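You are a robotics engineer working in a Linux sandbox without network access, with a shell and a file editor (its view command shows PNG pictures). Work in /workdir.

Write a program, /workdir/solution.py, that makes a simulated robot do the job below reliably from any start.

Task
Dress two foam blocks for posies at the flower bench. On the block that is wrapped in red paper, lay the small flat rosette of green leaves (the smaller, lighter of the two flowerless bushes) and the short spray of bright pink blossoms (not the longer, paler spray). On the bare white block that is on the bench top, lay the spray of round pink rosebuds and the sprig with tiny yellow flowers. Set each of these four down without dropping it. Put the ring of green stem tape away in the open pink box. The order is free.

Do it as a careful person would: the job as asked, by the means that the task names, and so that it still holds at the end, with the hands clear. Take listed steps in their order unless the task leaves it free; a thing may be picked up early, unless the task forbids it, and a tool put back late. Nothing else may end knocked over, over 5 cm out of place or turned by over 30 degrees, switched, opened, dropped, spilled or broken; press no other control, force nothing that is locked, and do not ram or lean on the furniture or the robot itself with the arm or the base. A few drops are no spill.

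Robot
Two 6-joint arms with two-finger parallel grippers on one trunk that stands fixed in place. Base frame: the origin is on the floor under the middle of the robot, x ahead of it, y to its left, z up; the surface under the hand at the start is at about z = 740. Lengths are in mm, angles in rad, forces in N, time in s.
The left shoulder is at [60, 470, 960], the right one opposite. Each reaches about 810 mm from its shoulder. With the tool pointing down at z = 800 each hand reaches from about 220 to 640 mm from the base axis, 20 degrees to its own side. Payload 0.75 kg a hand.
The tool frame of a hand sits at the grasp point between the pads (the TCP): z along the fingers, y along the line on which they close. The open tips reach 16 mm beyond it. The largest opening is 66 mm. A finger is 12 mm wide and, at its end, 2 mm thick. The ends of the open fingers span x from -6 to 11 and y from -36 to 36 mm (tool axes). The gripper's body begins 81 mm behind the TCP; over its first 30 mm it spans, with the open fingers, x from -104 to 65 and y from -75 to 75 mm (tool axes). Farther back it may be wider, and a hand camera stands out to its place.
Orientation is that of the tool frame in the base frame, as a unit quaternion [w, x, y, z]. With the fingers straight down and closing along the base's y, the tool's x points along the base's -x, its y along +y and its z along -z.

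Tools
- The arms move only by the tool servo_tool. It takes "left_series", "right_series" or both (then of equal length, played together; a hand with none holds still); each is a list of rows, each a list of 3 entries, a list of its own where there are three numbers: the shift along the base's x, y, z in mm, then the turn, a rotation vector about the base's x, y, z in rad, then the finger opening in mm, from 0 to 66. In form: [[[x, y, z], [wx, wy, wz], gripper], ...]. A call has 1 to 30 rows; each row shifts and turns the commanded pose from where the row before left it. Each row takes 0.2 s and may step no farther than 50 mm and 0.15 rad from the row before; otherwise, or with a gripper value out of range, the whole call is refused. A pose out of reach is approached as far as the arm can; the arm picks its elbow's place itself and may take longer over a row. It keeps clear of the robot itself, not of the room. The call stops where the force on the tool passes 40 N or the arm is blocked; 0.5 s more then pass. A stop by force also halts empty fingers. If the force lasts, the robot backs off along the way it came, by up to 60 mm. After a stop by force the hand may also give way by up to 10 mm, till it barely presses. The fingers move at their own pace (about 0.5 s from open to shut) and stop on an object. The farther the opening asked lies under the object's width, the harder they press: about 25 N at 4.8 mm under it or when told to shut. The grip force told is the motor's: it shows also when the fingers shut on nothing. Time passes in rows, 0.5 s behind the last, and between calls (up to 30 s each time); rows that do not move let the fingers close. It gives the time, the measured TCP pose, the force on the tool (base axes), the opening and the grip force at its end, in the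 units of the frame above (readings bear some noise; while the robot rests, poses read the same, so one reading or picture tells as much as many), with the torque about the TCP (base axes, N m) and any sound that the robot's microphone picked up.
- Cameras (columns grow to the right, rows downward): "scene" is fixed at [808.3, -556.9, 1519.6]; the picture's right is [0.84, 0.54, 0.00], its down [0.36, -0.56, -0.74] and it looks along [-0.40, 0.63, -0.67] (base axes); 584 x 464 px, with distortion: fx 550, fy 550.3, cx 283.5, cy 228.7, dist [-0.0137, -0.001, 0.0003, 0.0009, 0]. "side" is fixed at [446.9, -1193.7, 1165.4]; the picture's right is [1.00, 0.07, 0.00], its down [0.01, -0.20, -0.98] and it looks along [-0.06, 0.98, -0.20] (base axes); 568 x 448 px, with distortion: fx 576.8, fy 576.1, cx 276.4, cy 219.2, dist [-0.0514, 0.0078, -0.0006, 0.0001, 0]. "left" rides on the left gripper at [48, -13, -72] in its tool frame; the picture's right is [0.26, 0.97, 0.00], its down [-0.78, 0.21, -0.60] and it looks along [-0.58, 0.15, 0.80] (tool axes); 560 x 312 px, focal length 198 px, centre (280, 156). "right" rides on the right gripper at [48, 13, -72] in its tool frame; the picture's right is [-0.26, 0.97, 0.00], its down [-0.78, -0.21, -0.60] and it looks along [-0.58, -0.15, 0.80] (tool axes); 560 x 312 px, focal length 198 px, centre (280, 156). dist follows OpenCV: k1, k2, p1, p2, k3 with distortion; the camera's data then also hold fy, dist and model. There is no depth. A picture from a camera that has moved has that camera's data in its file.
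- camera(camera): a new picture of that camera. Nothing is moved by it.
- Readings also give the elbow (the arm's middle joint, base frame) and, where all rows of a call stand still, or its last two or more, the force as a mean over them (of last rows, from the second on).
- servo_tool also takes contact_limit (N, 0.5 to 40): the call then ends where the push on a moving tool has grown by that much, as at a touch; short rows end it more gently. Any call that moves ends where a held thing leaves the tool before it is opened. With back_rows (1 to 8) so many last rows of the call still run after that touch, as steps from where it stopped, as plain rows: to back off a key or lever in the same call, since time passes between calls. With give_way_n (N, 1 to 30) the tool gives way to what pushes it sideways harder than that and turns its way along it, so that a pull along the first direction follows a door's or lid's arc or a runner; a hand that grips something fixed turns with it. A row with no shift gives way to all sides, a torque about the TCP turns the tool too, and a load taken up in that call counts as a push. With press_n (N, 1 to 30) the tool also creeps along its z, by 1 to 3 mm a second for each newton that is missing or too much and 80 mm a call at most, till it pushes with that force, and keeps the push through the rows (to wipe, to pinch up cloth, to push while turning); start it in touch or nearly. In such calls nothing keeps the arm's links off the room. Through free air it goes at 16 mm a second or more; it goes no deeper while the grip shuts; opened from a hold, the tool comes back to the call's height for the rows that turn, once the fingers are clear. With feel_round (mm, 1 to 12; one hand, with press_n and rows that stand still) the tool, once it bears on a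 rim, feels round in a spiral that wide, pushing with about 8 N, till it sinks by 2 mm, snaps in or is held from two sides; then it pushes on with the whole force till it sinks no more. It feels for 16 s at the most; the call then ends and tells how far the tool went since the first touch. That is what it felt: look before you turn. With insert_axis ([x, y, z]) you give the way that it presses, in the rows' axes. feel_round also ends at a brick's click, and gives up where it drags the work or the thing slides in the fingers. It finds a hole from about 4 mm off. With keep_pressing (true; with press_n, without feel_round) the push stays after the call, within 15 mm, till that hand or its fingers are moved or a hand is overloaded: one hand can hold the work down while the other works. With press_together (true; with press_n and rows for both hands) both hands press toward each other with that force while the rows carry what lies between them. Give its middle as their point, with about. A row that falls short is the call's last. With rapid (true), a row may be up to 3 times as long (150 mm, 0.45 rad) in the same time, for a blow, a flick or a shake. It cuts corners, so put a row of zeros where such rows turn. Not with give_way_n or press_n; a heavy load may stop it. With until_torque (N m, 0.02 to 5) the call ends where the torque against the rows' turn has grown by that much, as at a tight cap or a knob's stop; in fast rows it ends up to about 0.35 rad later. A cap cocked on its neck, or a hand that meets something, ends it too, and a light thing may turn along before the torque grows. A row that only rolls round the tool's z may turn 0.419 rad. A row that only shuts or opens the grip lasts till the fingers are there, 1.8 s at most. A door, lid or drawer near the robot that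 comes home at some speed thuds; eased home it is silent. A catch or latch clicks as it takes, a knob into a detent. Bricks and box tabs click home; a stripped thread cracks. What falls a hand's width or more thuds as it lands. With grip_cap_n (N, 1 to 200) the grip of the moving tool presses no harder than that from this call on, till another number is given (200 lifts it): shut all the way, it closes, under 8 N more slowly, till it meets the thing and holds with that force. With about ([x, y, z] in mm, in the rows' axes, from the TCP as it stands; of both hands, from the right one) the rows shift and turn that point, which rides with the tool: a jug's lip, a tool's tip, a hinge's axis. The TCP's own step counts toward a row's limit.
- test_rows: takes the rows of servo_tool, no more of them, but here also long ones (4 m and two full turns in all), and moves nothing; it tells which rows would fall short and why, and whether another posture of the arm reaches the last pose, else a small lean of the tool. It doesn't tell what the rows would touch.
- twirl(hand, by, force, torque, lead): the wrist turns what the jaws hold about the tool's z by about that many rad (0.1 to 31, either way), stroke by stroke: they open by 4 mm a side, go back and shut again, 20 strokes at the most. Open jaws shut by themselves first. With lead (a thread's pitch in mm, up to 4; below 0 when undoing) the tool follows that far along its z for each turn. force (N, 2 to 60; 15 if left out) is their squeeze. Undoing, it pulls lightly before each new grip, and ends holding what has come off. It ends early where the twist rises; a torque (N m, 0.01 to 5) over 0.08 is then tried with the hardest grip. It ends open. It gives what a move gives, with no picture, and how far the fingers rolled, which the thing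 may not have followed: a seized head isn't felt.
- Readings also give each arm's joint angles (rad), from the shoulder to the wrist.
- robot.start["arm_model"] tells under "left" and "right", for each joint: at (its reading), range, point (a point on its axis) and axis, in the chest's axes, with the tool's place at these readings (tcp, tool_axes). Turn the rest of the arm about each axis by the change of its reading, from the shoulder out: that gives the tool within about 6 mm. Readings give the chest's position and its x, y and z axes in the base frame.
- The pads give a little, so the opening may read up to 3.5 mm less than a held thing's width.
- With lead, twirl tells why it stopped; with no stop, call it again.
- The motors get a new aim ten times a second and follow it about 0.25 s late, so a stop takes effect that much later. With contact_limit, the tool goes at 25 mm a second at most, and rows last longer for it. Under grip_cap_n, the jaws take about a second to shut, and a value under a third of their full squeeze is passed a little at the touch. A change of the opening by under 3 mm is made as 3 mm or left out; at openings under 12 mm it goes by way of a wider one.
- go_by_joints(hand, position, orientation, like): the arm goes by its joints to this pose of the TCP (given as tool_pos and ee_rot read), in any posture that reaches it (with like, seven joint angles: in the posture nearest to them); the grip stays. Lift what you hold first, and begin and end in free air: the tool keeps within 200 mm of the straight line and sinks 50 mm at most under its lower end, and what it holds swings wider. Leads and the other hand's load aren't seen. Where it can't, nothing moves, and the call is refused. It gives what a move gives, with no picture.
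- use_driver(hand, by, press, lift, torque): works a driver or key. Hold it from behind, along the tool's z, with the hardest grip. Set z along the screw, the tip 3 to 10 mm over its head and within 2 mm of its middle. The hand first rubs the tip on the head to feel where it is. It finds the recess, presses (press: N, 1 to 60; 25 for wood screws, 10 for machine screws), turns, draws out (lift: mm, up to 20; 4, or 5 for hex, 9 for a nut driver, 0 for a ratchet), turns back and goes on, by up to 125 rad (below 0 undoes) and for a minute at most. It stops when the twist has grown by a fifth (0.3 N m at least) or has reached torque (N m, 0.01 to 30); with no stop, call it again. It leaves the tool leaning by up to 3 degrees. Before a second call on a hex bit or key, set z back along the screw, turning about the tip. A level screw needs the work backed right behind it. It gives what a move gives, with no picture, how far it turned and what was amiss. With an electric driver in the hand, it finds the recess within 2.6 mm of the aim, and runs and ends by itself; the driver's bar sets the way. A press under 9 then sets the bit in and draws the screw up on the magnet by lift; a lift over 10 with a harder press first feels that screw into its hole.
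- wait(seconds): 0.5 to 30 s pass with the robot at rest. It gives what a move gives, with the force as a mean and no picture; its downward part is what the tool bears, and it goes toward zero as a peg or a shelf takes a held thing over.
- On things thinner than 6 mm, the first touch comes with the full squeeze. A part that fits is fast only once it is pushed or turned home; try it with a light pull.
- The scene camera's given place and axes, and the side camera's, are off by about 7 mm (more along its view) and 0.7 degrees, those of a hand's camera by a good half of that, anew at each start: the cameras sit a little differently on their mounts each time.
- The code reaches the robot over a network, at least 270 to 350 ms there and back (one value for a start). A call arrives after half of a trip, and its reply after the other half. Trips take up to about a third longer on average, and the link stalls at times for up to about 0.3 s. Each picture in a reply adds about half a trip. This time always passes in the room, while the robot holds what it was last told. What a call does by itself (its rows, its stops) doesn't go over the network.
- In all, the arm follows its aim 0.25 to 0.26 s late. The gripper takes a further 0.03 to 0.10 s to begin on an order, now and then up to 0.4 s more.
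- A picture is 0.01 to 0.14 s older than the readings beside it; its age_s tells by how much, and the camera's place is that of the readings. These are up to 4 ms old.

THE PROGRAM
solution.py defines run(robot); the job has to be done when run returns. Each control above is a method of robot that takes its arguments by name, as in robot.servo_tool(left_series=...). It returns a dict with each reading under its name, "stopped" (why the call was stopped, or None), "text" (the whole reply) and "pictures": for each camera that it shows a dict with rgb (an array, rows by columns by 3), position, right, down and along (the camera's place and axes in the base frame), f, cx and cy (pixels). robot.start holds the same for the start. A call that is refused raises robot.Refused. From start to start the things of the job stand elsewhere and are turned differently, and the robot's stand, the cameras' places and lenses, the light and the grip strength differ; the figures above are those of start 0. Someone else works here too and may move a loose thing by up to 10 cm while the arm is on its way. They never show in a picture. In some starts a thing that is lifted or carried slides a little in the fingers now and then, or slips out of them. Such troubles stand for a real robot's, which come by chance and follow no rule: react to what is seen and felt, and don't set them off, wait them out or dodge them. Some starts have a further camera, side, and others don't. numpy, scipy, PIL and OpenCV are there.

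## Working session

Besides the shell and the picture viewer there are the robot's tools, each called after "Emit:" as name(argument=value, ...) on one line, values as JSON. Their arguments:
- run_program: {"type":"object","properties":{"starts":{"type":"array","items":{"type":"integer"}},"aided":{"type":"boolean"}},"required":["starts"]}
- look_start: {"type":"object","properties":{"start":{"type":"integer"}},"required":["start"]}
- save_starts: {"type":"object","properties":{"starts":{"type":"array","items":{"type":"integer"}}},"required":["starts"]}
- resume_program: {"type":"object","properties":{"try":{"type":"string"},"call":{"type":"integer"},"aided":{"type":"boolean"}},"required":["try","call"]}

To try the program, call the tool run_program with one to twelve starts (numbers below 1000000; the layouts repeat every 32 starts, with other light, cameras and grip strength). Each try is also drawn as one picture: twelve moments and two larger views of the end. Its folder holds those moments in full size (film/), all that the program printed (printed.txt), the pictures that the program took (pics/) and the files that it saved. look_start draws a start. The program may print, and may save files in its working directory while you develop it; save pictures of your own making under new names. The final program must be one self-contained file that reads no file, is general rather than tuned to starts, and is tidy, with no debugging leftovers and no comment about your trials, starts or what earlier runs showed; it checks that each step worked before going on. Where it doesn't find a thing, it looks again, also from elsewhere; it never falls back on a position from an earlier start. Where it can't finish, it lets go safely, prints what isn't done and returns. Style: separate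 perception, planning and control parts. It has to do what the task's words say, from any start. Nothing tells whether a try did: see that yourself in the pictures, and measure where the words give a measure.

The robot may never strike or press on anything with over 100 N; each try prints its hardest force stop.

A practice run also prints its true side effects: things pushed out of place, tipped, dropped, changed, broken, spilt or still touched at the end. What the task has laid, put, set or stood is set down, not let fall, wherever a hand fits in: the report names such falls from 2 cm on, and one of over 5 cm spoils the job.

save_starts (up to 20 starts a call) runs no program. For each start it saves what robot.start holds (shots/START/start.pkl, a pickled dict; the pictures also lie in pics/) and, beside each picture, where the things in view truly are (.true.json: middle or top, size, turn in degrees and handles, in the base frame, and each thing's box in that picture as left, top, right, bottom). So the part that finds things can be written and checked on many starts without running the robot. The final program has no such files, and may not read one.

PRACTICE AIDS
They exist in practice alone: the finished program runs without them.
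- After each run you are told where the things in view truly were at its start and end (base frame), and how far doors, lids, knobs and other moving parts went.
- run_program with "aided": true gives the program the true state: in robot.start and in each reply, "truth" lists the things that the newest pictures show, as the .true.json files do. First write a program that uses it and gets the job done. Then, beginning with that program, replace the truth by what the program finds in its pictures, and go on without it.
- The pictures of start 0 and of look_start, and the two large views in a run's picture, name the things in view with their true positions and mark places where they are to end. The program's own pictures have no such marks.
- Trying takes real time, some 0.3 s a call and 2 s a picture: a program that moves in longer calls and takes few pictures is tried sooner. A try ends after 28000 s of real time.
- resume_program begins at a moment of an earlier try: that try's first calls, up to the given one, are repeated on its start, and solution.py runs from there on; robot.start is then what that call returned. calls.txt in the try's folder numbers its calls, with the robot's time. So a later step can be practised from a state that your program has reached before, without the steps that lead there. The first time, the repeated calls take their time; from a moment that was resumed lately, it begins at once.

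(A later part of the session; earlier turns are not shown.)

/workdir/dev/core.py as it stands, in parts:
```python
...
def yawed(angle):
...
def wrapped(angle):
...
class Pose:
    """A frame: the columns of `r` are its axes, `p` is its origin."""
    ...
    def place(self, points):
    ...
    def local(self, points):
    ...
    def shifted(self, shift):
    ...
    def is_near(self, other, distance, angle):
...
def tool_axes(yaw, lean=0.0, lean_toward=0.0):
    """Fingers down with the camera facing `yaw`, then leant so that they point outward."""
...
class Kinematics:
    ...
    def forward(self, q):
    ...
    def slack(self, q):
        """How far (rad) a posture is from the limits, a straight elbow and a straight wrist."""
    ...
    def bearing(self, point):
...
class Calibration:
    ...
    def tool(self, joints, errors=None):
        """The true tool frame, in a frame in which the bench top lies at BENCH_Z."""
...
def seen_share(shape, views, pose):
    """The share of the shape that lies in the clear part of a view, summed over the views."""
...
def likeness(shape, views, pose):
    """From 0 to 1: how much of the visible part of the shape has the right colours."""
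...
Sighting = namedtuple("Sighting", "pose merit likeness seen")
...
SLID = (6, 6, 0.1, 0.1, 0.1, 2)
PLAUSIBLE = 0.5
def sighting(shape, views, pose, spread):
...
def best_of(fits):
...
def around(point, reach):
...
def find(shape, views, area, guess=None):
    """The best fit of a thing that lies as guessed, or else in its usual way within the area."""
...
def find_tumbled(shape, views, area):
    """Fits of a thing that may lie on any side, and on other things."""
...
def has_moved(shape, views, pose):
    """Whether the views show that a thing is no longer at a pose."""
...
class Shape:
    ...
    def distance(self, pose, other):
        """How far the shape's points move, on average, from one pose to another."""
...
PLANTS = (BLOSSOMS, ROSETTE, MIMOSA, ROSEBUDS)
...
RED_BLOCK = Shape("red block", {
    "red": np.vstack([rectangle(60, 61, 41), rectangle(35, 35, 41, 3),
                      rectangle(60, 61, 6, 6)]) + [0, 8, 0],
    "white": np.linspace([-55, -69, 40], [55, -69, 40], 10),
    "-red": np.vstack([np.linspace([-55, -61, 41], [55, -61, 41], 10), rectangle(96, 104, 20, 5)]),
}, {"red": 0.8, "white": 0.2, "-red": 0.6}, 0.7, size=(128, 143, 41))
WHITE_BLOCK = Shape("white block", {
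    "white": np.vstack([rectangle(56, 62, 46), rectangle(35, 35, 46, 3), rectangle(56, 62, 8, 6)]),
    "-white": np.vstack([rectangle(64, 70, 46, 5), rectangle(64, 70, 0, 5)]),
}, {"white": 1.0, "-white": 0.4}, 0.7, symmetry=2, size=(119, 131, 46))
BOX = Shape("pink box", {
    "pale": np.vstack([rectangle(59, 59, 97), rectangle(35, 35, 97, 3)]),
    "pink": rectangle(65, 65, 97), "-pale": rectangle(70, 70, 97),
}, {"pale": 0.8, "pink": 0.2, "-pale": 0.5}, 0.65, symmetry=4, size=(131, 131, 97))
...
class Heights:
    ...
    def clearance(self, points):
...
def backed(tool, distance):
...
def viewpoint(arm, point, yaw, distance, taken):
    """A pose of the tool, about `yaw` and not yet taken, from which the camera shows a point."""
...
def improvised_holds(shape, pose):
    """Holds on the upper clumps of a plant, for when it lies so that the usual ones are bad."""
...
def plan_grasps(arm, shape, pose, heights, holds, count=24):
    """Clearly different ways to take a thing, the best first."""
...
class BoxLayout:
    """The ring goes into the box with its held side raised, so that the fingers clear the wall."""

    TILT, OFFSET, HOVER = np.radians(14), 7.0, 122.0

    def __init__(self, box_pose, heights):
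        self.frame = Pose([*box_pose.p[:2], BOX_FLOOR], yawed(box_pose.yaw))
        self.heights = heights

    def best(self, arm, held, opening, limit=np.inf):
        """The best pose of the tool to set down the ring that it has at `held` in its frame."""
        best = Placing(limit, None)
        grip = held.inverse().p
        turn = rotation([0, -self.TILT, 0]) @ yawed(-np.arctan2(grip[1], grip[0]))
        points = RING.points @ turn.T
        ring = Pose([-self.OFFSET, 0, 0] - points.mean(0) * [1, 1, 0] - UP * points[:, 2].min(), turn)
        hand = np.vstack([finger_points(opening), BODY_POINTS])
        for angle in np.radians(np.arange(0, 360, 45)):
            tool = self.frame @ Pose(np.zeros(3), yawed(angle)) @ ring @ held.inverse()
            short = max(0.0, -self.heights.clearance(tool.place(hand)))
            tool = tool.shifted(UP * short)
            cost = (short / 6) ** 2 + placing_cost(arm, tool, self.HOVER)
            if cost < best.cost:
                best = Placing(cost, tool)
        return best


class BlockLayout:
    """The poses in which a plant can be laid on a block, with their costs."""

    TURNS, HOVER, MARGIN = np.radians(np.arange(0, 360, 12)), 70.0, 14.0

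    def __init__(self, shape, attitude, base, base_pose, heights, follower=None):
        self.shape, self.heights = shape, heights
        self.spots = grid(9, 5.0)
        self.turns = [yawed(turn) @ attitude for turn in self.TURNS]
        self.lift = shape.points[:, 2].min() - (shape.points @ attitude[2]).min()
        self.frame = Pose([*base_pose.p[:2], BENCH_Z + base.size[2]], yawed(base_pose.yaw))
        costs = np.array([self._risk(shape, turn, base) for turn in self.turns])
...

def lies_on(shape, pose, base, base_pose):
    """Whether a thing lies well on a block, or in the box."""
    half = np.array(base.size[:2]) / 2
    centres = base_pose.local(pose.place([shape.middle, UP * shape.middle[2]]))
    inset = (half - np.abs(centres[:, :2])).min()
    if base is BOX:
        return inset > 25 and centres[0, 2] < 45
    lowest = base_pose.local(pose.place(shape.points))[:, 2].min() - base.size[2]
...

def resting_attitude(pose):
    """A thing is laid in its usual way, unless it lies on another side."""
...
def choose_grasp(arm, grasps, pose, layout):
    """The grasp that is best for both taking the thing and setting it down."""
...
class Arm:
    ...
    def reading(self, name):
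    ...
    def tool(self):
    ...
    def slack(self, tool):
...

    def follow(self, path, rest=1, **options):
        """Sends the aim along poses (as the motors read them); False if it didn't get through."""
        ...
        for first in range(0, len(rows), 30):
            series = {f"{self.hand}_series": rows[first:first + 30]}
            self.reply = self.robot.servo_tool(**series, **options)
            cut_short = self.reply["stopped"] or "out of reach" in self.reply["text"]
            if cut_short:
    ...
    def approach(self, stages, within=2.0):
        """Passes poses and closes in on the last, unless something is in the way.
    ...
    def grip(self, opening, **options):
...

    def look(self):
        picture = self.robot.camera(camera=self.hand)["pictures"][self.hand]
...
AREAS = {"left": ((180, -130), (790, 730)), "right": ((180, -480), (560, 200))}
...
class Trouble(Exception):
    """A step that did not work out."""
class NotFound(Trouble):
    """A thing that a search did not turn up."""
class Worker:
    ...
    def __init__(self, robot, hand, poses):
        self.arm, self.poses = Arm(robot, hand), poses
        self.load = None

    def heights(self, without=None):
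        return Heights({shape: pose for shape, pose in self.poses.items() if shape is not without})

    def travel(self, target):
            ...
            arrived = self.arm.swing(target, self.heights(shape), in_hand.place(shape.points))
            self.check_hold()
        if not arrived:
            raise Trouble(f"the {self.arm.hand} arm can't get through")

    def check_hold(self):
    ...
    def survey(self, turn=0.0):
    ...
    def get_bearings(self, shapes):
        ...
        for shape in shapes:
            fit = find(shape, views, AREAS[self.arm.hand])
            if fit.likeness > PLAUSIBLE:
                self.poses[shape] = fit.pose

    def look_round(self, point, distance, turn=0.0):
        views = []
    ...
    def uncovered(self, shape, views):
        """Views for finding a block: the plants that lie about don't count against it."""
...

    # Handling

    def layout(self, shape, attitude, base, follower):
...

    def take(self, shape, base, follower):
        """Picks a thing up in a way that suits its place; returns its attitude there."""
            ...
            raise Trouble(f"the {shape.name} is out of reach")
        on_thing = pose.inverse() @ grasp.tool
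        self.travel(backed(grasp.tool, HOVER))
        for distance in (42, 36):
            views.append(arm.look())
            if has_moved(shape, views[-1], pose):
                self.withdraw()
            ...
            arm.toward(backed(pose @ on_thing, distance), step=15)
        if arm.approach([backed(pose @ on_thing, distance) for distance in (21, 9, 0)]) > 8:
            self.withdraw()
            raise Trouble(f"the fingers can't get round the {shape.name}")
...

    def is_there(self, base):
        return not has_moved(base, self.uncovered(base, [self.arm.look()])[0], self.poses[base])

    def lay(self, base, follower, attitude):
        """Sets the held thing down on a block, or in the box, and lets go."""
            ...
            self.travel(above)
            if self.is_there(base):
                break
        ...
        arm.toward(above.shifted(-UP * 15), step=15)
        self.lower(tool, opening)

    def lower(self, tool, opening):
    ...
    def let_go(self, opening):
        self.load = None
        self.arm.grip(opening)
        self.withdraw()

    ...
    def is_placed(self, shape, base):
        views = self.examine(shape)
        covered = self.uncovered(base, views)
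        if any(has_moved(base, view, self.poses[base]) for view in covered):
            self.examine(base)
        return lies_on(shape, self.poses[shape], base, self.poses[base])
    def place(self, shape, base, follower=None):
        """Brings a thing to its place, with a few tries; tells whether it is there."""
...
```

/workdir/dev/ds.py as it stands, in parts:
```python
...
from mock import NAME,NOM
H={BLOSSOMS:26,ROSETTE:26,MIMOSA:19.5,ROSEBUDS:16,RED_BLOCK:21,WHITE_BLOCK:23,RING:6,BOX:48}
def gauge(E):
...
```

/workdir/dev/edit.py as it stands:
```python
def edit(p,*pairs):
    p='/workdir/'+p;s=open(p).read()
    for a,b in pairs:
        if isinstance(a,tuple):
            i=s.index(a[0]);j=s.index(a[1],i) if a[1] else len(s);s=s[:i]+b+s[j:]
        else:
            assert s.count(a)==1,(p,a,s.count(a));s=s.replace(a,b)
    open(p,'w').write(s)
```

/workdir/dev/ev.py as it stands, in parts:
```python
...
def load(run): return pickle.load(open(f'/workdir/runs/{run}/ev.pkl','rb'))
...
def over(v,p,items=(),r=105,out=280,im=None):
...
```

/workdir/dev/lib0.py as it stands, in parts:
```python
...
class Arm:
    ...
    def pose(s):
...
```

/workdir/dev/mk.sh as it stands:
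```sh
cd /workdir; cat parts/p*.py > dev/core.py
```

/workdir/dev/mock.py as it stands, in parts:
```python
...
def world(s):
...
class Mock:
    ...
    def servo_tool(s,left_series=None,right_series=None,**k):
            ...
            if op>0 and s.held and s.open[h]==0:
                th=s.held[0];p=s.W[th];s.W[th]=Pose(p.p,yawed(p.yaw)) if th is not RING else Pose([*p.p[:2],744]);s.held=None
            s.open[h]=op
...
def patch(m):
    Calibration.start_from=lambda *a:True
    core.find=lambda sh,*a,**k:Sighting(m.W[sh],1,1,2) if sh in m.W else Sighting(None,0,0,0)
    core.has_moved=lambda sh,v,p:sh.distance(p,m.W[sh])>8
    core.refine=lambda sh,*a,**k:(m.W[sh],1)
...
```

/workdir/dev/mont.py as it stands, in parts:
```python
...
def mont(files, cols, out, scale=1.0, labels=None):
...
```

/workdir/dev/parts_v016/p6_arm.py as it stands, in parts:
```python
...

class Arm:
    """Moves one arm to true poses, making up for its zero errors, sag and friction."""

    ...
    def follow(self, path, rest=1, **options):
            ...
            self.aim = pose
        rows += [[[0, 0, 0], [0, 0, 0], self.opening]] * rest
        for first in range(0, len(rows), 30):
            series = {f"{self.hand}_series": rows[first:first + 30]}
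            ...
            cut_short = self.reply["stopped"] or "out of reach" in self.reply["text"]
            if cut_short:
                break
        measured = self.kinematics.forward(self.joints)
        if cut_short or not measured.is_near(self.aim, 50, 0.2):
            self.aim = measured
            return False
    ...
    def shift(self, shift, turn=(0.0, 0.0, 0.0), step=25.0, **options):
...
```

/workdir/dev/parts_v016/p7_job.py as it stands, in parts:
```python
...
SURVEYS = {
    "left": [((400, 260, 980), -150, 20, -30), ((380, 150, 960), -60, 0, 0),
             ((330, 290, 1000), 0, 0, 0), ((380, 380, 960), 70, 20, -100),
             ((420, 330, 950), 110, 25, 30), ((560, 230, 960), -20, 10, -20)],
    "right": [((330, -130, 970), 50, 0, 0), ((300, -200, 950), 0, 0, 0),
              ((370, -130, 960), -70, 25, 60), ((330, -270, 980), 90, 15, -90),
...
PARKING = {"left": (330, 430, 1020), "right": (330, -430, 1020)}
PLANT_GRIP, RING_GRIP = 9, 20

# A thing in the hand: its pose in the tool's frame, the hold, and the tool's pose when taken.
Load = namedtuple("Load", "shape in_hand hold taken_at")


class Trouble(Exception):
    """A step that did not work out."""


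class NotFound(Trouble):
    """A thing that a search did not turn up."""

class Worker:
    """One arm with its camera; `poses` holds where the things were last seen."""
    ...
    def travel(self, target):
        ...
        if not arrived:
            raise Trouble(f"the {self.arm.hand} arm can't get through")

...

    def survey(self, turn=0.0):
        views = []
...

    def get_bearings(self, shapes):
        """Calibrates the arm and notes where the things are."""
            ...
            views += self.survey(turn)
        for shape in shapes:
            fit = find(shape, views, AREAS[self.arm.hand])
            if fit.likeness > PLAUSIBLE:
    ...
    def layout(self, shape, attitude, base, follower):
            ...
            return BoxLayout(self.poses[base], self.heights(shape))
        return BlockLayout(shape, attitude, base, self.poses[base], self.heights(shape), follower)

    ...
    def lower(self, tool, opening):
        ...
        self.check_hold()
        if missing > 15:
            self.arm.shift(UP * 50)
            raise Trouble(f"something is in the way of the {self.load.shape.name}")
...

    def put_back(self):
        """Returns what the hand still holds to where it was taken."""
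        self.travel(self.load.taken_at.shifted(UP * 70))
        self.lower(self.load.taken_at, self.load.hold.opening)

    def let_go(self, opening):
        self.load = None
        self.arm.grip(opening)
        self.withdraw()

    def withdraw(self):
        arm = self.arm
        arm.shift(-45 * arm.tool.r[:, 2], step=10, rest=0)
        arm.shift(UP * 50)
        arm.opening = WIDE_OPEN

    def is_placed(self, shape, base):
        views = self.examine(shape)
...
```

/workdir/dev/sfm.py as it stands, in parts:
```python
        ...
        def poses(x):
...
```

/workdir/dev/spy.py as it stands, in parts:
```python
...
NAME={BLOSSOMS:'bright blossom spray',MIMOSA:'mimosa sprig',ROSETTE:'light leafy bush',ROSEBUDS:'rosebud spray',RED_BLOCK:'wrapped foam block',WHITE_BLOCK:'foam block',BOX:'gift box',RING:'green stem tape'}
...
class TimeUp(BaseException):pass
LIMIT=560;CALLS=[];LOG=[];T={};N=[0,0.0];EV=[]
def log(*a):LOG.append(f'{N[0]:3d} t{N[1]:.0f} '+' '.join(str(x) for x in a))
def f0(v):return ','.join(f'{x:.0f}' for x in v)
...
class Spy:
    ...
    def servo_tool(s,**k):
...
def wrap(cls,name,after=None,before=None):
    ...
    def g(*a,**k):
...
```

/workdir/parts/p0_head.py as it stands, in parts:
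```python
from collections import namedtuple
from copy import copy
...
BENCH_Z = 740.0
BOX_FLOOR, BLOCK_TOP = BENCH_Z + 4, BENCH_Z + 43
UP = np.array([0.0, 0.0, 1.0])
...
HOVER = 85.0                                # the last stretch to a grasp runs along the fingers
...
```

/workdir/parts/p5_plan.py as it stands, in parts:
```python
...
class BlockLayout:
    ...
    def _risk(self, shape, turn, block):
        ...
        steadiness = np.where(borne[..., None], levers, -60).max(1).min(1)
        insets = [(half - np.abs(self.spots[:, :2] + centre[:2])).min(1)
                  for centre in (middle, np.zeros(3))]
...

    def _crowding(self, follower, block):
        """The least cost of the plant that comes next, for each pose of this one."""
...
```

View /workdir/view/m0.png

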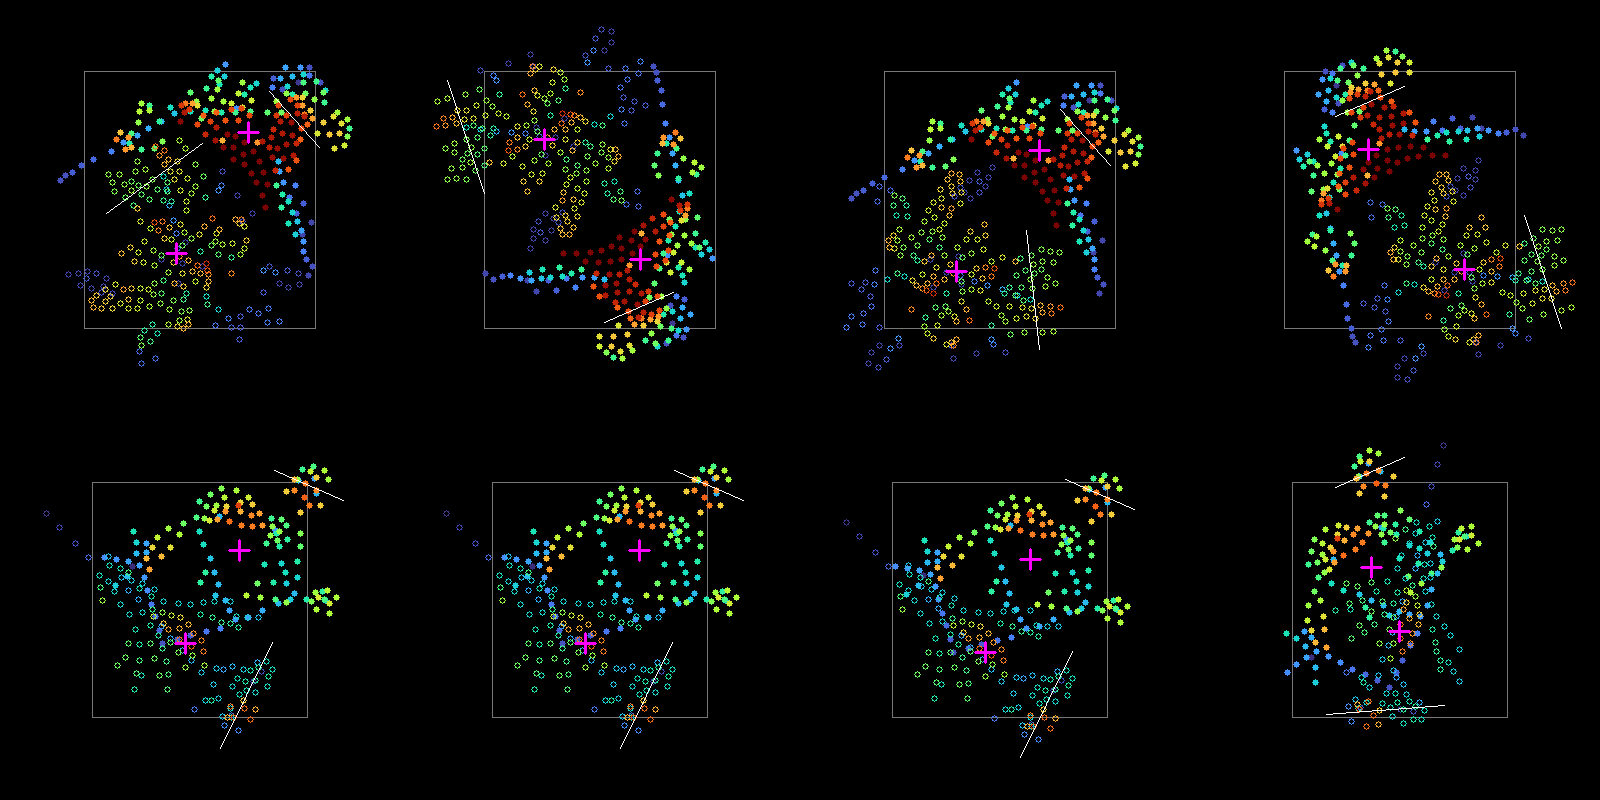

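```bash
cd /workdir; python3 dev/e5.py; python3 - <<'E'
import sys; sys.path.insert(0,'dev')
from ds import *
ims=[cv2.imread('view/m0.png')[80:580,760:1260],cv2.imread('view/m1.png')[80:580,60:620]]
E=load('016_start54');I=[e for e in E if e[0]=='identify' and e[2]=='yellow sprig'][-1]
for v in I[3][:1]:ims.append(over(v,I[4].pose.place([0,0,20]),out=500,r=90))
mont(ims,3,'view/m0.png')
E
```

```text
Traceback (most recent call last):
  File "/workdir/dev/e5.py", line 17, in <module>
    a=heading(np.radians(h.across))*h.opening/2;cv2.line(im,P(h.spot-a),P(h.spot+a),(255,255,255),1)
      ~~~~~~~^^^^^^^^^^^^^^^^^^^^^^
  File "/workdir/dev/core.py", line 56, in heading
    return np.array([np.cos(angle), np.sin(angle), 0.0])
           ~~~~~~~~^^^^^^^^^^^^^^^^^^^^^^^^^^^^^^^^^^^^^
ValueError: setting an array element with a sequence. The requested array has an inhomogeneous shape after 1 dimensions. The detected shape was (3,) + inhomogeneous part.
```

View /workdir/view/m0.png

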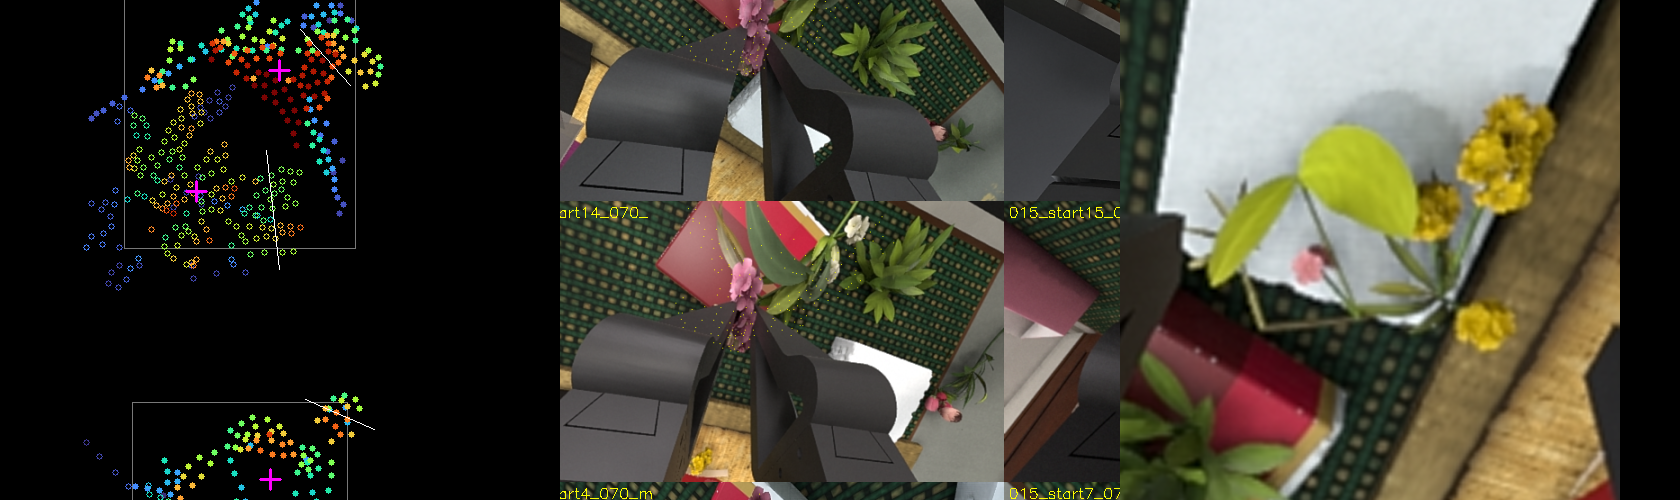

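```bash
cd /workdir; sed -i 's/a=heading(np.radians(h.across))\*h.opening/a=h.across*h.opening/; s/p\[2\]<13/p[2]<17/' dev/e5.py; python3 dev/e5.py && python3 - <<'E'
import sys; sys.path.insert(0,'dev')
from ds import *
ims=[cv2.imread('view/m0.png')[80:580,760:1260],cv2.imread('view/m1.png')[80:580,60:620]]
mont(ims,2,'view/m0.png')
E
```

```text
(no output)
```

View /workdir/view/m0.png

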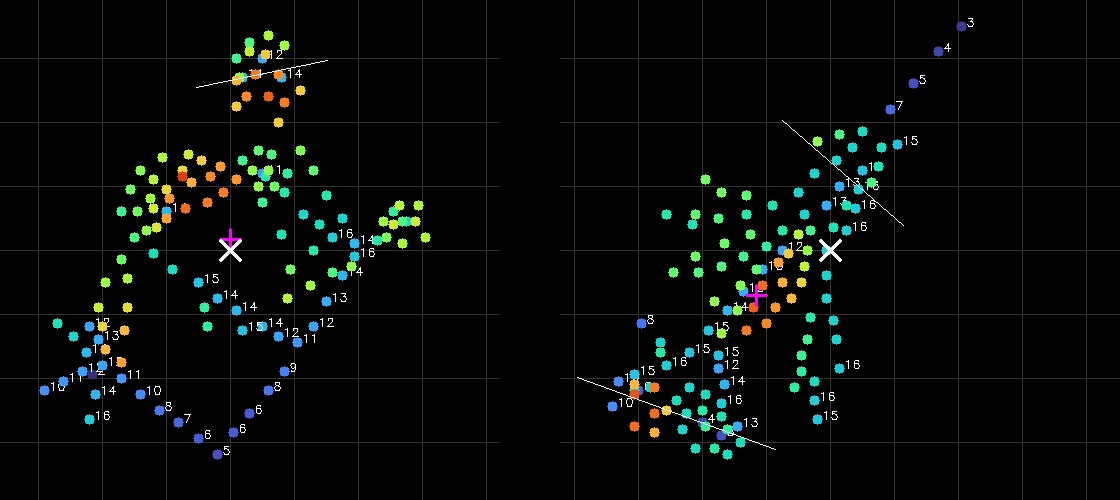

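```bash
cd /workdir; cat > /tmp/ed.py <<'E'
import sys; sys.path.insert(0,'/workdir/dev')
from edit import edit
edit('parts/p5_plan.py',('70.0, 14.0','70.0, 17.0'))
edit('parts/p6_arm.py',
('''            series = {f"{self.hand}_series": rows[first:first + 30]}
            self.reply = self.robot.servo_tool(**series, **options)
''','''            self._send(rows[first:first + 30], **options)
'''),
('''    def follow(self''','''    def _send(self, rows, **options):
        self.reply = self.robot.servo_tool(**{f"{self.hand}_series": rows}, **options)

    def follow(self'''),
('''    def look(self):''','''    def release(self, opening):
        """Opens the fingers little by little, so that what they squeeze springs back gently."""
        self.opening = opening
        gaps = np.r_[np.arange(max(self.gap + 4, 13), min(self.gap + 26, opening), 4), opening, opening]
        self._send([[[0, 0, 0], [0, 0, 0], float(gap)] for gap in gaps])

    def look(self):'''))
edit('parts/p7_job.py',
(('    def look_round(','    # Handling'),'''    def look_round(self, point, distance, sides, views=()):
        """Adds views of a point from some more sides (degrees)."""
        views = list(views)
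        for side in sides:
            yaw = self.arm.kinematics.bearing(point) + np.radians(side)
            target = viewpoint(self.arm, point, yaw, distance, [view.tool for view in views])
            if target is not None:
                self.travel(target)
                views.append(self.arm.look())
        return views

    def singled_out(self, shape, views):
        return [singled_out(shape, view, self.poses) for view in views]

    def identify(self, shape, views, area, thorough=True):
        """The best fit of a thing in the views, if it is believable."""
        if not views:
            return None
        views = self.singled_out(shape, views)
        fits = [find(shape, views, area, self.poses.get(shape))]
        if thorough and shape in PLANTS and fits[0].likeness < shape.certain:
            fits += [fit for fit in find_tumbled(shape, views, area)
                     if fit.merit > fits[0].merit + 0.04]
        heights = self.heights(shape)
        fits = [fit for fit in fits if fit.likeness > PLAUSIBLE and fit.seen > 0.5
                and is_borne(shape, fit.pose, heights)]
        return best_of(fits) if fits else None

    def examine(self, shape):
        """Finds a thing afresh, by a search if need be; returns close views of it."""
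        for turn in (0, 30, -30, 60, -60):
            if shape in self.poses:
                spot = self.poses[shape].place(shape.middle)
                spot[2] = min(spot[2], BLOCK_TOP + 35)
                views = self.look_round(spot, 270 if shape.size else 235, (turn - 55, turn + 55))
                fit = self.identify(shape, views, around(spot, 140), thorough=False)
                if fit is None or fit.likeness < shape.certain:
                    views = self.look_round(spot, 300, (turn + 140, turn, turn - 140), views)
                    fit = self.identify(shape, views, around(spot, 200))
                if fit:
                    self.poses[shape] = fit.pose
                    if np.linalg.norm((fit.pose.place(shape.middle) - spot)[:2]) < 50:
                        return views
                    continue
                del self.poses[shape]
            fit = self.identify(shape, self.survey(turn), AREAS[self.arm.hand])
            if fit:
                self.poses[shape] = fit.pose
        raise NotFound(f"the {shape.name} can't be found")

'''),
(('    def take(self','        on_thing ='),'''    def plan_taking(self, shape, layout):
        """The best grasp; holds that have failed count against themselves."""
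        pose, heights = self.poses[shape], self.heights(shape)

        def best_among(holds):
            holds = [hold._replace(drawback=hold.drawback + 1.5 * sum(
                np.linalg.norm(spot - hold.spot) < 12 for spot in self.failed_spots[shape]))
                for hold in holds]
            return choose_grasp(self.arm, plan_grasps(self.arm, shape, pose, heights, holds),
                                pose, layout)

        grasp = best_among(shape.holds)
        if shape in PLANTS and (grasp is None or grasp.cost > 3):
            grasp = best_among(shape.holds + improvised_holds(shape, pose))
        if grasp is None:
            raise Trouble(f"the {shape.name} is out of reach")
        return grasp

    def take(self, shape, base, follower):
        """Picks a thing up in a way that suits its place; returns its attitude there."""
        arm = self.arm
        views = self.singled_out(shape, self.examine(shape))
        pose = self.poses[shape]
        attitude = resting_attitude(pose)
        grasp = self.plan_taking(shape, self.layout(shape, attitude, base, follower))
'''),
('''            views.append(arm.look())
            if has_moved(shape, views[-1], pose):''','''            views += self.singled_out(shape, [arm.look()])
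            if has_moved(shape, views[-1:], pose):'''),
('''        if arm.approach([backed(pose @ on_thing, distance) for distance in (21, 9, 0)]) > 8:
''','''        self.failed_spots[shape].append(np.array(grasp.hold.spot))
        if arm.approach([backed(pose @ on_thing, distance) for distance in (21, 9, 0)]) > 8:
'''),
('''        self.check_hold()
        return attitude
''','''        self.check_hold()
        self.failed_spots[shape].pop()
        return attitude
'''),
(('    def is_there(','    def lay('),'''    def is_there(self, base, above):
        """Checks on the base from above it, and from aside where the load hides it."""
        views = self.singled_out(base, [self.arm.look()])
        for side in (100, -100):
            aside = above.shifted(side * above.r[:, 1] * [1, 1, 0] + UP * 25)
            if seen_share(base, views, self.poses[base]) < 0.25 and self.arm.slack(aside) > 0.05:
                self.travel(aside)
                views += self.singled_out(base, [self.arm.look()])
        if has_moved(base, views, self.poses[base]):
            return False
        if len(views) > 1:
            self.travel(above)
        return True

'''),
('if self.is_there(base):','if self.is_there(base, above):'),
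('        self.lower(tool, opening)\n','        self.lower(tool.shifted(-UP * layout.SINK), opening)\n'),
('        self.arm.grip(opening)\n','        self.arm.release(opening)\n'),
('''        covered = self.uncovered(base, views)
        if any(has_moved(base, view, self.poses[base]) for view in covered):
''','''        if has_moved(base, self.singled_out(base, views), self.poses[base]):
'''),
('''        self.load = None

    def heights''','''        self.load = None
        self.failed_spots = defaultdict(list)

    def heights'''),
('''            fit = find(shape, views, AREAS[self.arm.hand])
            if fit.likeness > PLAUSIBLE:
''','''            fit = self.identify(shape, views, AREAS[self.arm.hand], thorough=False)
            if fit:
'''))
edit('parts/p0_head.py',('from collections import namedtuple','from collections import defaultdict, namedtuple'))
edit('parts/p5_plan.py',
('TILT, OFFSET, HOVER = np.radians(14), 7.0, 122.0','TILT, OFFSET, HOVER, SINK = np.radians(14), 7.0, 122.0, 0.0'),
('TURNS, HOVER, MARGIN = np.radians(np.arange(0, 360, 12)), 70.0, 17.0','TURNS, MARGIN, HOVER, SINK = np.radians(np.arange(0, 360, 12)), 17.0, 70.0, 4.0'),
('def lies_on(','''def is_borne(shape, pose, heights):
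    """Whether a pose is neither in the air nor in the bench."""
    points = pose.place(shape.points)
    return bool(shape.size) or (points[:, 2].min() > BENCH_Z - 20 and heights.clearance(points) < 32)


def lies_on('''))
E
python3 /tmp/ed.py; sh dev/mk.sh; grep -n "def way\|way(" parts/p5_plan.py; python3 -m pyflakes dev/core.py 2>&1 | head
```

```text
python3.13: No module named pyflakes
```

```bash
cd /workdir; grep -h STOP runs/*/log.txt | sed 's/^ *[0-9]* t[0-9]* *//' | sed 's/[0-9.]\+/N/g' | sort | uniq -c | sort -rn | head; cat > /tmp/ed.py <<'E'
import sys; sys.path.insert(0,'/workdir/dev')
from edit import edit
edit('parts/p5_plan.py',('heights.clearance(points) < 32','heights.clearance(points) < 45'))
edit('parts/p6_arm.py',
('''class Arm:
''','''class Trouble(Exception):
    """A step that did not work out."""


class Arm:
'''),
('''        self.reply = self.robot.servo_tool(**{f"{self.hand}_series": rows}, **options)
''','''        try:
            self.reply = self.robot.servo_tool(**{f"{self.hand}_series": rows}, **options)
        except self.robot.Refused as refusal:
            self.aim = self.kinematics.forward(self.joints)
            raise Trouble(f"a move was refused ({refusal})") from refusal

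    def _still(self, count):
        return [[[0, 0, 0], [0, 0, 0], self.opening]] * count
'''),
('''        rows += [[[0, 0, 0], [0, 0, 0], self.opening]] * rest
''','''        rows += self._still(rest)
'''),
('''            if cut_short:
                break
        measured''','''            if cut_short:
                if self.holding:        # if the load has gone, the fingers need time to shut
                    self._send(self._still(5))
                break
        measured'''),
('''        gaps = np.r_[np.arange(max(self.gap + 4, 13), min(self.gap + 26, opening), 4), opening, opening]
        self._send([[[0, 0, 0], [0, 0, 0], float(gap)] for gap in gaps])
''','''        gaps = np.arange(max(self.gap + 4, 13), min(self.gap + 26, opening), 4).tolist()
        self._send([[[0, 0, 0], [0, 0, 0], gap] for gap in gaps] + self._still(2))
'''))
edit('parts/p7_job.py',
('''class Trouble(Exception):
    """A step that did not work out."""


''',''),
('''PLANT_GRIP, RING_GRIP = 9, 20
''','''PLANT_GRIP, RING_GRIP = 9, 20

# A thing, where it goes, and the thing that is to go there after it.
Task = namedtuple("Task", "shape base follower")
TASKS = {
    "right": [Task(RING, BOX, None)],
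    "left": [Task(BLOSSOMS, RED_BLOCK, ROSETTE), Task(ROSETTE, RED_BLOCK, None),
             Task(MIMOSA, WHITE_BLOCK, ROSEBUDS), Task(ROSEBUDS, WHITE_BLOCK, None)],
}
IN_SIGHT = {"right": [BOX, RING, RED_BLOCK], "left": [RED_BLOCK, WHITE_BLOCK, *PLANTS]}
'''),
('''    def get_bearings(self, shapes):''','''    def get_bearings(self):'''),
('''        for shape in shapes:
''','''        for shape in IN_SIGHT[self.arm.hand]:
'''),
('''        if missing > 15:
''','''        if missing > 25:
'''),
(('    def put_back(','    def let_go('),'''    def put_back(self):
        """Returns what the hand still holds to where it was taken, or else sets it down here."""
        try:
            self.travel(self.load.taken_at.shifted(UP * 70))
            self.lower(self.load.taken_at, self.load.hold.opening)
        except Trouble:
            if self.load:
                points = (self.arm.tool @ self.load.in_hand).place(self.load.shape.points)
                drop = self.heights(self.load.shape).clearance(points)
                self.arm.shift(-UP * max(drop, 0), step=5, contact_limit=15)
                self.check_hold()
                self.let_go(self.load.hold.opening)

'''),
(('    def is_placed(',None),'''    def is_placed(self, task):
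        shape, base, _ = task
        views = self.examine(shape)
        if base not in self.poses or has_moved(base, self.singled_out(base, views), self.poses[base]):
            self.examine(base)
        return lies_on(shape, self.poses[shape], base, self.poses[base])

    def place(self, task):
        """Brings a thing to its place, with a few tries; tells whether it is there."""
        shape, base, follower = task
        for _ in range(6):
            try:
                if base not in self.poses:
                    self.examine(base)
                self.lay(base, follower, self.take(shape, base, follower))
                if self.is_placed(task):
                    return True
            except Trouble as trouble:
                print(f"Setback: {trouble}.")
                if self.load:
                    attempt(self.put_back)
                if isinstance(trouble, NotFound):
                    break
        return False

    def work(self):
        """Does this hand's tasks, and again those that didn't hold; returns what is left."""
        tasks = pending = TASKS[self.arm.hand]
        attempt(self.get_bearings)
        for _ in range(3):
            fresh = {task: self.place(task) for task in pending}
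            pending = [task for task in tasks
                       if not (fresh[task] if task == pending[-1] else attempt(self.is_placed, task))]
            if not pending:
                break
            pending = [task._replace(follower=None) for task in pending]
            tasks = [task._replace(follower=None) for task in tasks]
        attempt(self.park)
        return pending


def attempt(step, *arguments):
    try:
        return step(*arguments)
    except Trouble as trouble:
        print(f"Setback: {trouble}.")
        return None


def run(robot):
    poses = {}
    undone = [task for hand in TASKS for task in Worker(robot, hand, poses).work()]
    for shape, base, _ in undone:
        print(f"Not done: the {shape.name} is not at the {base.name}.")
'''))
E
python3 /tmp/ed.py; sed -n '/    def work/,/return pending/p' parts/p7_job.py
```

```text
      1 STOP stopped in row N (left hand): the force on the tool passed its limit at N N (the readings
      1 STOP stopped in row N (left hand): the force on the tool passed its limit at N N (the reading
    def work(self):
        """Does this hand's tasks, and again those that didn't hold; returns what is left."""
        tasks = pending = TASKS[self.arm.hand]
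        attempt(self.get_bearings)
        for _ in range(3):
            fresh = {task: self.place(task) for task in pending}
            pending = [task for task in tasks
                       if not (fresh[task] if task == pending[-1] else attempt(self.is_placed, task))]
            if not pending:
                break
            pending = [task._replace(follower=None) for task in pending]
            tasks = [task._replace(follower=None) for task in tasks]
        attempt(self.park)
        return pending
```

```bash
cd /workdir; cat > /tmp/ed.py <<'E'
import sys; sys.path.insert(0,'/workdir/dev')
from edit import edit
edit('parts/p7_job.py',
(('        tasks = pending = TASKS','        attempt(self.park)'),'''        tasks = pending = TASKS[self.arm.hand]
        attempt(self.get_bearings)
        for _ in range(3):
            for task in pending:
                self.place(task)
            pending = [task for task in tasks[::-1] if not attempt(self.is_placed, task)][::-1]
            if not pending:
                break
'''),
('''class NotFound(Trouble):''','''class Blocked(Trouble):
    """A pose that the arm didn't get to."""


class NotFound(Trouble):'''),
('''raise Trouble(f"the {self.arm.hand} arm can't get through")''','''raise Blocked(f"the {self.arm.hand} arm can't get through")'''),
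(('    def survey(','    def get_bearings'),'''    def look_from(self, target):
        """The view from a pose, in a list that stays empty if the arm doesn't get there."""
        try:
            self.travel(target)
        except Blocked:
            return []
        return [self.arm.look()]

    def survey(self, turn=0.0):
        targets = [Pose(place, tool_axes(*np.radians([yaw + turn, lean, toward])))
                   for place, yaw, lean, toward in SURVEYS[self.arm.hand]]
        return [view for target in targets for view in self.look_from(target)]

'''),
('''                self.travel(target)
                views.append(self.arm.look())
        return views

    def singled_out''','''                views += self.look_from(target)
        return views

    def singled_out'''),
('''                self.travel(aside)
                views += self.singled_out(base, [self.arm.look()])
''','''                views += self.singled_out(base, self.look_from(aside))
'''),
('''        if len(views) > 1:
            self.travel(above)
''','''        if not self.arm.tool.is_near(above, 60, 0.3):
            self.travel(above)
'''),
('''        return BlockLayout(shape, attitude''','''        if follower in self.poses and lies_on(follower, self.poses[follower], base, self.poses[base]):
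            follower = None
        return BlockLayout(shape, attitude'''))
s=open('/workdir/dev/spy.py').read()
a=s.index("def run(robot")
s=s[:a]+'''def run(robot,job=None,drop=0):
    spy=Spy(robot);rng=np.random.default_rng(int(abs(robot.start['left_tool_pos'][0]*10+robot.start['right_tool_pos'][1]*10)))
    def ident(r,w,sh,views,area,thorough=True):
        EV.append(('identify',N[0],sh.name,[strip(v) for v in views],r,dict(T),dict(area=area,poses={k.name:v for k,v in w.poses.items()},thorough=thorough)))
        if len(views)>2 or r is None or r.likeness<sh.certain+.03 or VERBOSE:log('identify',sh.name,len(views),None if r is None else f'L{r.likeness:.2f} seen{r.seen:.1f} at {f0(r.pose.p)} y{np.degrees(r.pose.yaw):.0f} t{np.degrees(np.arccos(r.pose.r[2,2])):.0f}','true',f0(T.get(NAME[sh],[])))
    def strip(v):
        v=copy(v);v.maps={};return v
    wrap(Worker,'identify',ident)
    def mv(r,sh,V,p):
        EV.append(('moved',N[0],sh.name,[strip(v) for v in V],p,dict(T)))
        if r or VERBOSE:f=sighting(sh,V,p,SLID);log(' moved?',sh.name,r,f'n{len(V)} L{likeness(sh,V,p):.2f}>{f.likeness:.2f} seen{f.seen:.2f} d{sh.distance(p,f.pose):.0f}')
    wrap(core,'has_moved',mv)
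    wrap(Calibration,'start_from',lambda r,c,v:log('calibrated',r,f'{c.doubt:.2f}',c.errors[6:9].round(1),c.errors[12].round(1)))
    wrap(Worker,'plan_taking',lambda g,w,sh,lay:log('grasp',sh.name,f'hold{f0(g.hold.spot)} c{g.cost:.1f} lean{np.degrees(np.arccos(-g.tool.r[2,2])):.0f} slack{w.arm.slack(g.tool):.2f} side{g.tool.local(w.poses[sh].p)[0]:.0f}'))
    wrap(Arm,'approach',lambda r,a,t,*_:(r>4.5 or a.pressing) and log(' approach',f0(a.tool.p-t[-1].p),'z',f'{a.tool.p[2]:.0f}','F',f0(a.reading('wrist_force'))))
    wrap(Arm,'follow',lambda r,a,*_,**k:r or log(' RESYNC'))
    wrap(Arm,'swing',lambda r,a,t,*_:(not a.tool.is_near(t,35,0.15)) and log(' swing off',f0(a.tool.p-t.p)))
    wrap(Arm,'squeeze',lambda r,a,f:log(' squeeze',f'gap{a.gap:.1f}'))
    def hold(w):
        sh,ih=w.load[:2];n=NAME[sh];spy.held=n
        if n in T and VERBOSE:
            t=w.arm.tool;log(' held',f0(t.local(T[n][:3])),f'y{T[n][3]-np.degrees((t@ih).yaw):.0f} t{T[n][4]:.0f} z{T[n][2]:.0f} gap{w.arm.gap:.1f}')
        if not w.arm.holding:spy.held=None;log('LOST',n)
    wrap(Worker,'check_hold',None,hold)
    def letgo(w,o):
        s=''
        if w.load:
            p=w.arm.tool@w.load.in_hand;b=[b for b in(RED_BLOCK,WHITE_BLOCK,BOX) if b in w.poses and np.linalg.norm(w.poses[b].p[:2]-p.p[:2])<90]
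            if b:s='plan '+f0(w.poses[b[0]].local(p.p))+f' y{np.degrees(wrapped(p.yaw-w.poses[b[0]].yaw)):.0f}'
        log('let go',f'gap{w.arm.gap:.1f}',f0(T.get(spy.held,[])),s);spy.held=None
    wrap(Worker,'let_go',None,letgo)
    def placed(r,w,task):
        s='';sh,base,_=task
        if NAME[sh] in T and NAME[base] in T:
            a,b=T[NAME[sh]],T[NAME[base]];s='true '+f0(yawed(-np.radians(b[3]))@(a[:3]-b[:3]))+f' t{a[4]:.0f}'
        p=w.poses[sh];log('PLACED',sh.name,r,'est',f0(w.poses[base].local(p.p)),f'y{np.degrees(wrapped(p.yaw-w.poses[base].yaw)):.0f} t{np.degrees(np.arccos(p.r[2,2])):.0f}',s)
    wrap(Worker,'is_placed',placed)
    for n in('take','lay','examine'):wrap(Worker,n)
    if drop:
        done=set();follow=Arm.follow;lay=Worker.lay;armed=[0]
        def lay2(w,*a):
            sh=w.load.shape
            if sh not in done and rng.random()<drop:armed[0]=1
            done.add(sh);return lay(w,*a)
        def follow2(a,path,*r,**k):
            if armed[0] and a.holding and len(path)>3:
                armed[0]=0;n=int(rng.integers(1,len(path)));follow(a,path[:n]);log('DROP at',f0(a.tool.p));spy.held=None
                a.grip(66);a.opening=0;a._send(a._still(7));a.aim=a.kinematics.forward(a.joints);return False
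            return follow(a,path,*r,**k)
        Worker.lay=lay2;Arm.follow=follow2
    try:(job or core.run)(spy)
    except TimeUp:log('TIME UP');print('time up')
    finally:
        import resource;log('rss',resource.getrusage(0).ru_maxrss//1024)
        pickle.dump(CALLS,open('calls.pkl','wb'))
        open('log.txt','w').write('\\n'.join(LOG)+'\\n');pickle.dump(EV,open('ev.pkl','wb'))
'''
s=s.replace('LIMIT=560;','VERBOSE=0;LIMIT=700;')
open('/workdir/dev/spy.py','w').write(s)
edit('dev/mock.py',("core.has_moved=lambda sh,v,p:sh.distance(p,m.W[sh])>8","core.has_moved=lambda sh,v,p:sh.distance(p,m.W[sh])>8;core.seen_share=lambda sh,V,p:.2*len(V)"),
("if sh in m.W else Sighting(None,0,0,0)","if sh in m.W else Sighting(None,0,0,0);core.find_tumbled=lambda *a:[]"),
("m.W[th]=Pose(p.p,yawed(p.yaw))" if 0 else "Pose(p.p,yawed(p.yaw)) if th","Pose(p.p+[0,0,4],yawed(p.yaw)) if th"))
edit('dev/ds.py',("MIMOSA:19.5","MIMOSA:19.5"))
E
python3 /tmp/ed.py; sh dev/mk.sh; (OMP_NUM_THREADS=1 python3 dev/mock.py 0 3 17 20 & OMP_NUM_THREADS=1 python3 dev/mock.py 22 23 9 30; wait)
```

```text
22 200 t396 cpu20 -5,15,41 15,-35,44 20,25,46 10,-25,54 []
0 203 t399 cpu20 -5,15,41 20,-35,44 15,-20,46 -30,10,54 []
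23 200 t382 cpu20 -5,15,41 35,-45,41 15,-20,46 -25,10,54 []
3 200 t389 cpu20 5,-15,41 -25,35,41 20,25,46 10,-25,54 []
9 201 t395 cpu20 -5,15,41 25,-35,41 -15,-25,46 -25,30,54 []
17 201 t393 cpu20 5,-15,41 -35,45,41 20,25,46 10,-25,54 []
30 200 t388 cpu20 -5,15,41 25,-35,41 15,-20,46 20,30,52 []
20 201 t389 cpu20 -5,15,41 20,-35,44 20,25,46 -20,-0,47 []
```

```bash
cd /workdir; cat > /tmp/ed.py <<'E'
import sys; sys.path.insert(0,'/workdir/dev')
from edit import edit
edit('parts/p5_plan.py',
(('        insets = [(half','    def _crowding'),'''        inset = (half - np.abs(self.spots[:, :2] + middle[:2])).min(1)
        off_centre = np.linalg.norm(self.spots, axis=1)
        return np.exp(-steadiness / 9) + np.exp((28 - inset) / 8) + (off_centre / 42) ** 4

'''))
E
python3 /tmp/ed.py; sh dev/mk.sh; (OMP_NUM_THREADS=1 python3 dev/mock.py 0 3 17  & OMP_NUM_THREADS=1 python3 dev/mock.py 22 23 9 ; wait)
cat > dev/e8.py <<'E'
import sys,glob; sys.path.insert(0,'/workdir/dev')
from ds import *
from mock import world
for d in sorted(glob.glob('/workdir/runs/016*')):
    E=load(d.split('/')[-1]);S=[e for e in E if e[0]=='survey'];out=[];poses={};W=world(int(d[-2:])%32)
    for e in S:
        for sh in IN_SIGHT[e[2]]:
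            f=find(sh,[singled_out(sh,v,poses) for v in e[3]],AREAS[e[2]],poses.get(sh));poses[sh]=f.pose
            out.append(f'{sh.name[:4]} {np.linalg.norm(f.pose.p[:2]-W[sh].p[:2]):.0f}/{f.likeness:.2f}/{f.seen:.1f}')
    print(d[-2:],' | '.join(out),flush=True)
E
OMP_NUM_THREADS=1 python3 dev/e8.py
```

```text
0 203 t399 cpu19 -5,15,41 20,-35,44 15,-20,46 -30,10,54 []
22 200 t397 cpu19 -5,15,41 15,-35,44 15,20,46 10,-30,53 []
23 201 t390 cpu19 -5,15,41 20,-35,44 15,-20,46 -30,10,53 []
3 199 t383 cpu19 5,-15,41 -25,35,41 15,20,46 -25,-5,49 []
9 202 t400 cpu20 -5,15,41 25,-35,41 15,-20,46 -25,10,54 []
17 200 t384 cpu20 5,-15,41 -20,35,44 15,20,46 -25,-5,51 []
48 pink 11/0.80/2.8 | tape 12/0.71/5.0 | red  14/0.81/2.3 | red  5/0.90/2.5 | whit 5/0.84/3.3 | blos 11/0.78/3.5 | leaf 5/0.97/2.9 | yell 14/0.89/2.3 | rose 12/0.88/2.6
49 pink 3/0.73/3.3 | tape 5/0.80/5.0 | red  30/0.79/2.3 | red  10/0.88/2.6 | whit 6/0.85/3.4 | blos 7/0.75/3.6 | leaf 13/0.97/2.6 | yell 3/0.88/2.3 | rose 6/0.84/3.0
50 pink 10/0.85/4.2 | tape 10/0.74/4.7 | red  10/0.95/2.6 | red  10/0.90/1.9 | whit 9/0.84/3.2 | blos 13/0.77/3.0 | leaf 12/0.96/2.2 | yell 8/0.89/2.6 | rose 11/0.79/2.7
51 pink 4/0.84/3.2 | tape 1/0.71/4.8 | red  2/0.89/2.6 | red  14/0.90/2.5 | whit 9/0.83/3.5 | blos 11/0.65/3.3 | leaf 11/0.98/1.9 | yell 9/0.83/2.4 | rose 7/0.76/3.0
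52 pink 5/0.71/3.6 | tape 4/0.77/3.7 | red  610/0.63/1.5 | red  3/0.94/2.8 | whit 3/0.84/3.3 | blos 4/0.64/3.0 | leaf 5/0.98/2.9 | yell 5/0.77/3.0 | rose 7/0.84/2.9
53 pink 3/0.75/3.6 | tape 3/0.80/4.5 | red  5/0.90/1.8 | red  10/0.94/2.5 | whit 10/0.85/3.2 | blos 9/0.73/2.4 | leaf 4/0.98/2.5 | yell 15/0.89/1.9 | rose 12/0.84/2.9
54 pink 7/0.80/3.6 | tape 8/0.61/5.0 | red  14/0.95/1.9 | red  4/0.94/2.3 | whit 7/0.84/3.1 | blos 3/0.76/2.8 | leaf 4/0.96/2.3 | yell 7/0.87/2.7 | rose 11/0.79/2.0
55 pink 14/0.81/4.3 | tape 14/0.78/3.8 | red  16/0.93/3.4 | red  4/0.87/1.8 | whit 10/0.84/3.3 | blos 6/0.75/2.8 | leaf 5/0.97/2.6 | yell 7/0.88/2.5 | rose 20/0.87/3.0
```

```bash
cd /workdir; cat > /tmp/ed.py <<'E'
import sys; sys.path.insert(0,'/workdir/dev')
from edit import edit
edit('parts/p7_job.py',
('''thorough=False)
            if fit:
                self.poses[shape] = fit.pose

    def look_round''','''thorough=False)
            if fit and (shape.holds or fit.likeness > shape.certain):
                self.poses[shape] = fit.pose

    def look_round'''))
edit('dev/spy.py',('LIMIT=700','LIMIT=800'))
E
python3 /tmp/ed.py; sh dev/mk.sh; cat > solution.py <<'E'
import sys; sys.path.insert(0,'/workdir/dev')
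import spy
def run(robot): spy.run(robot,drop=0.55)
E
```

```text
(no output)
```

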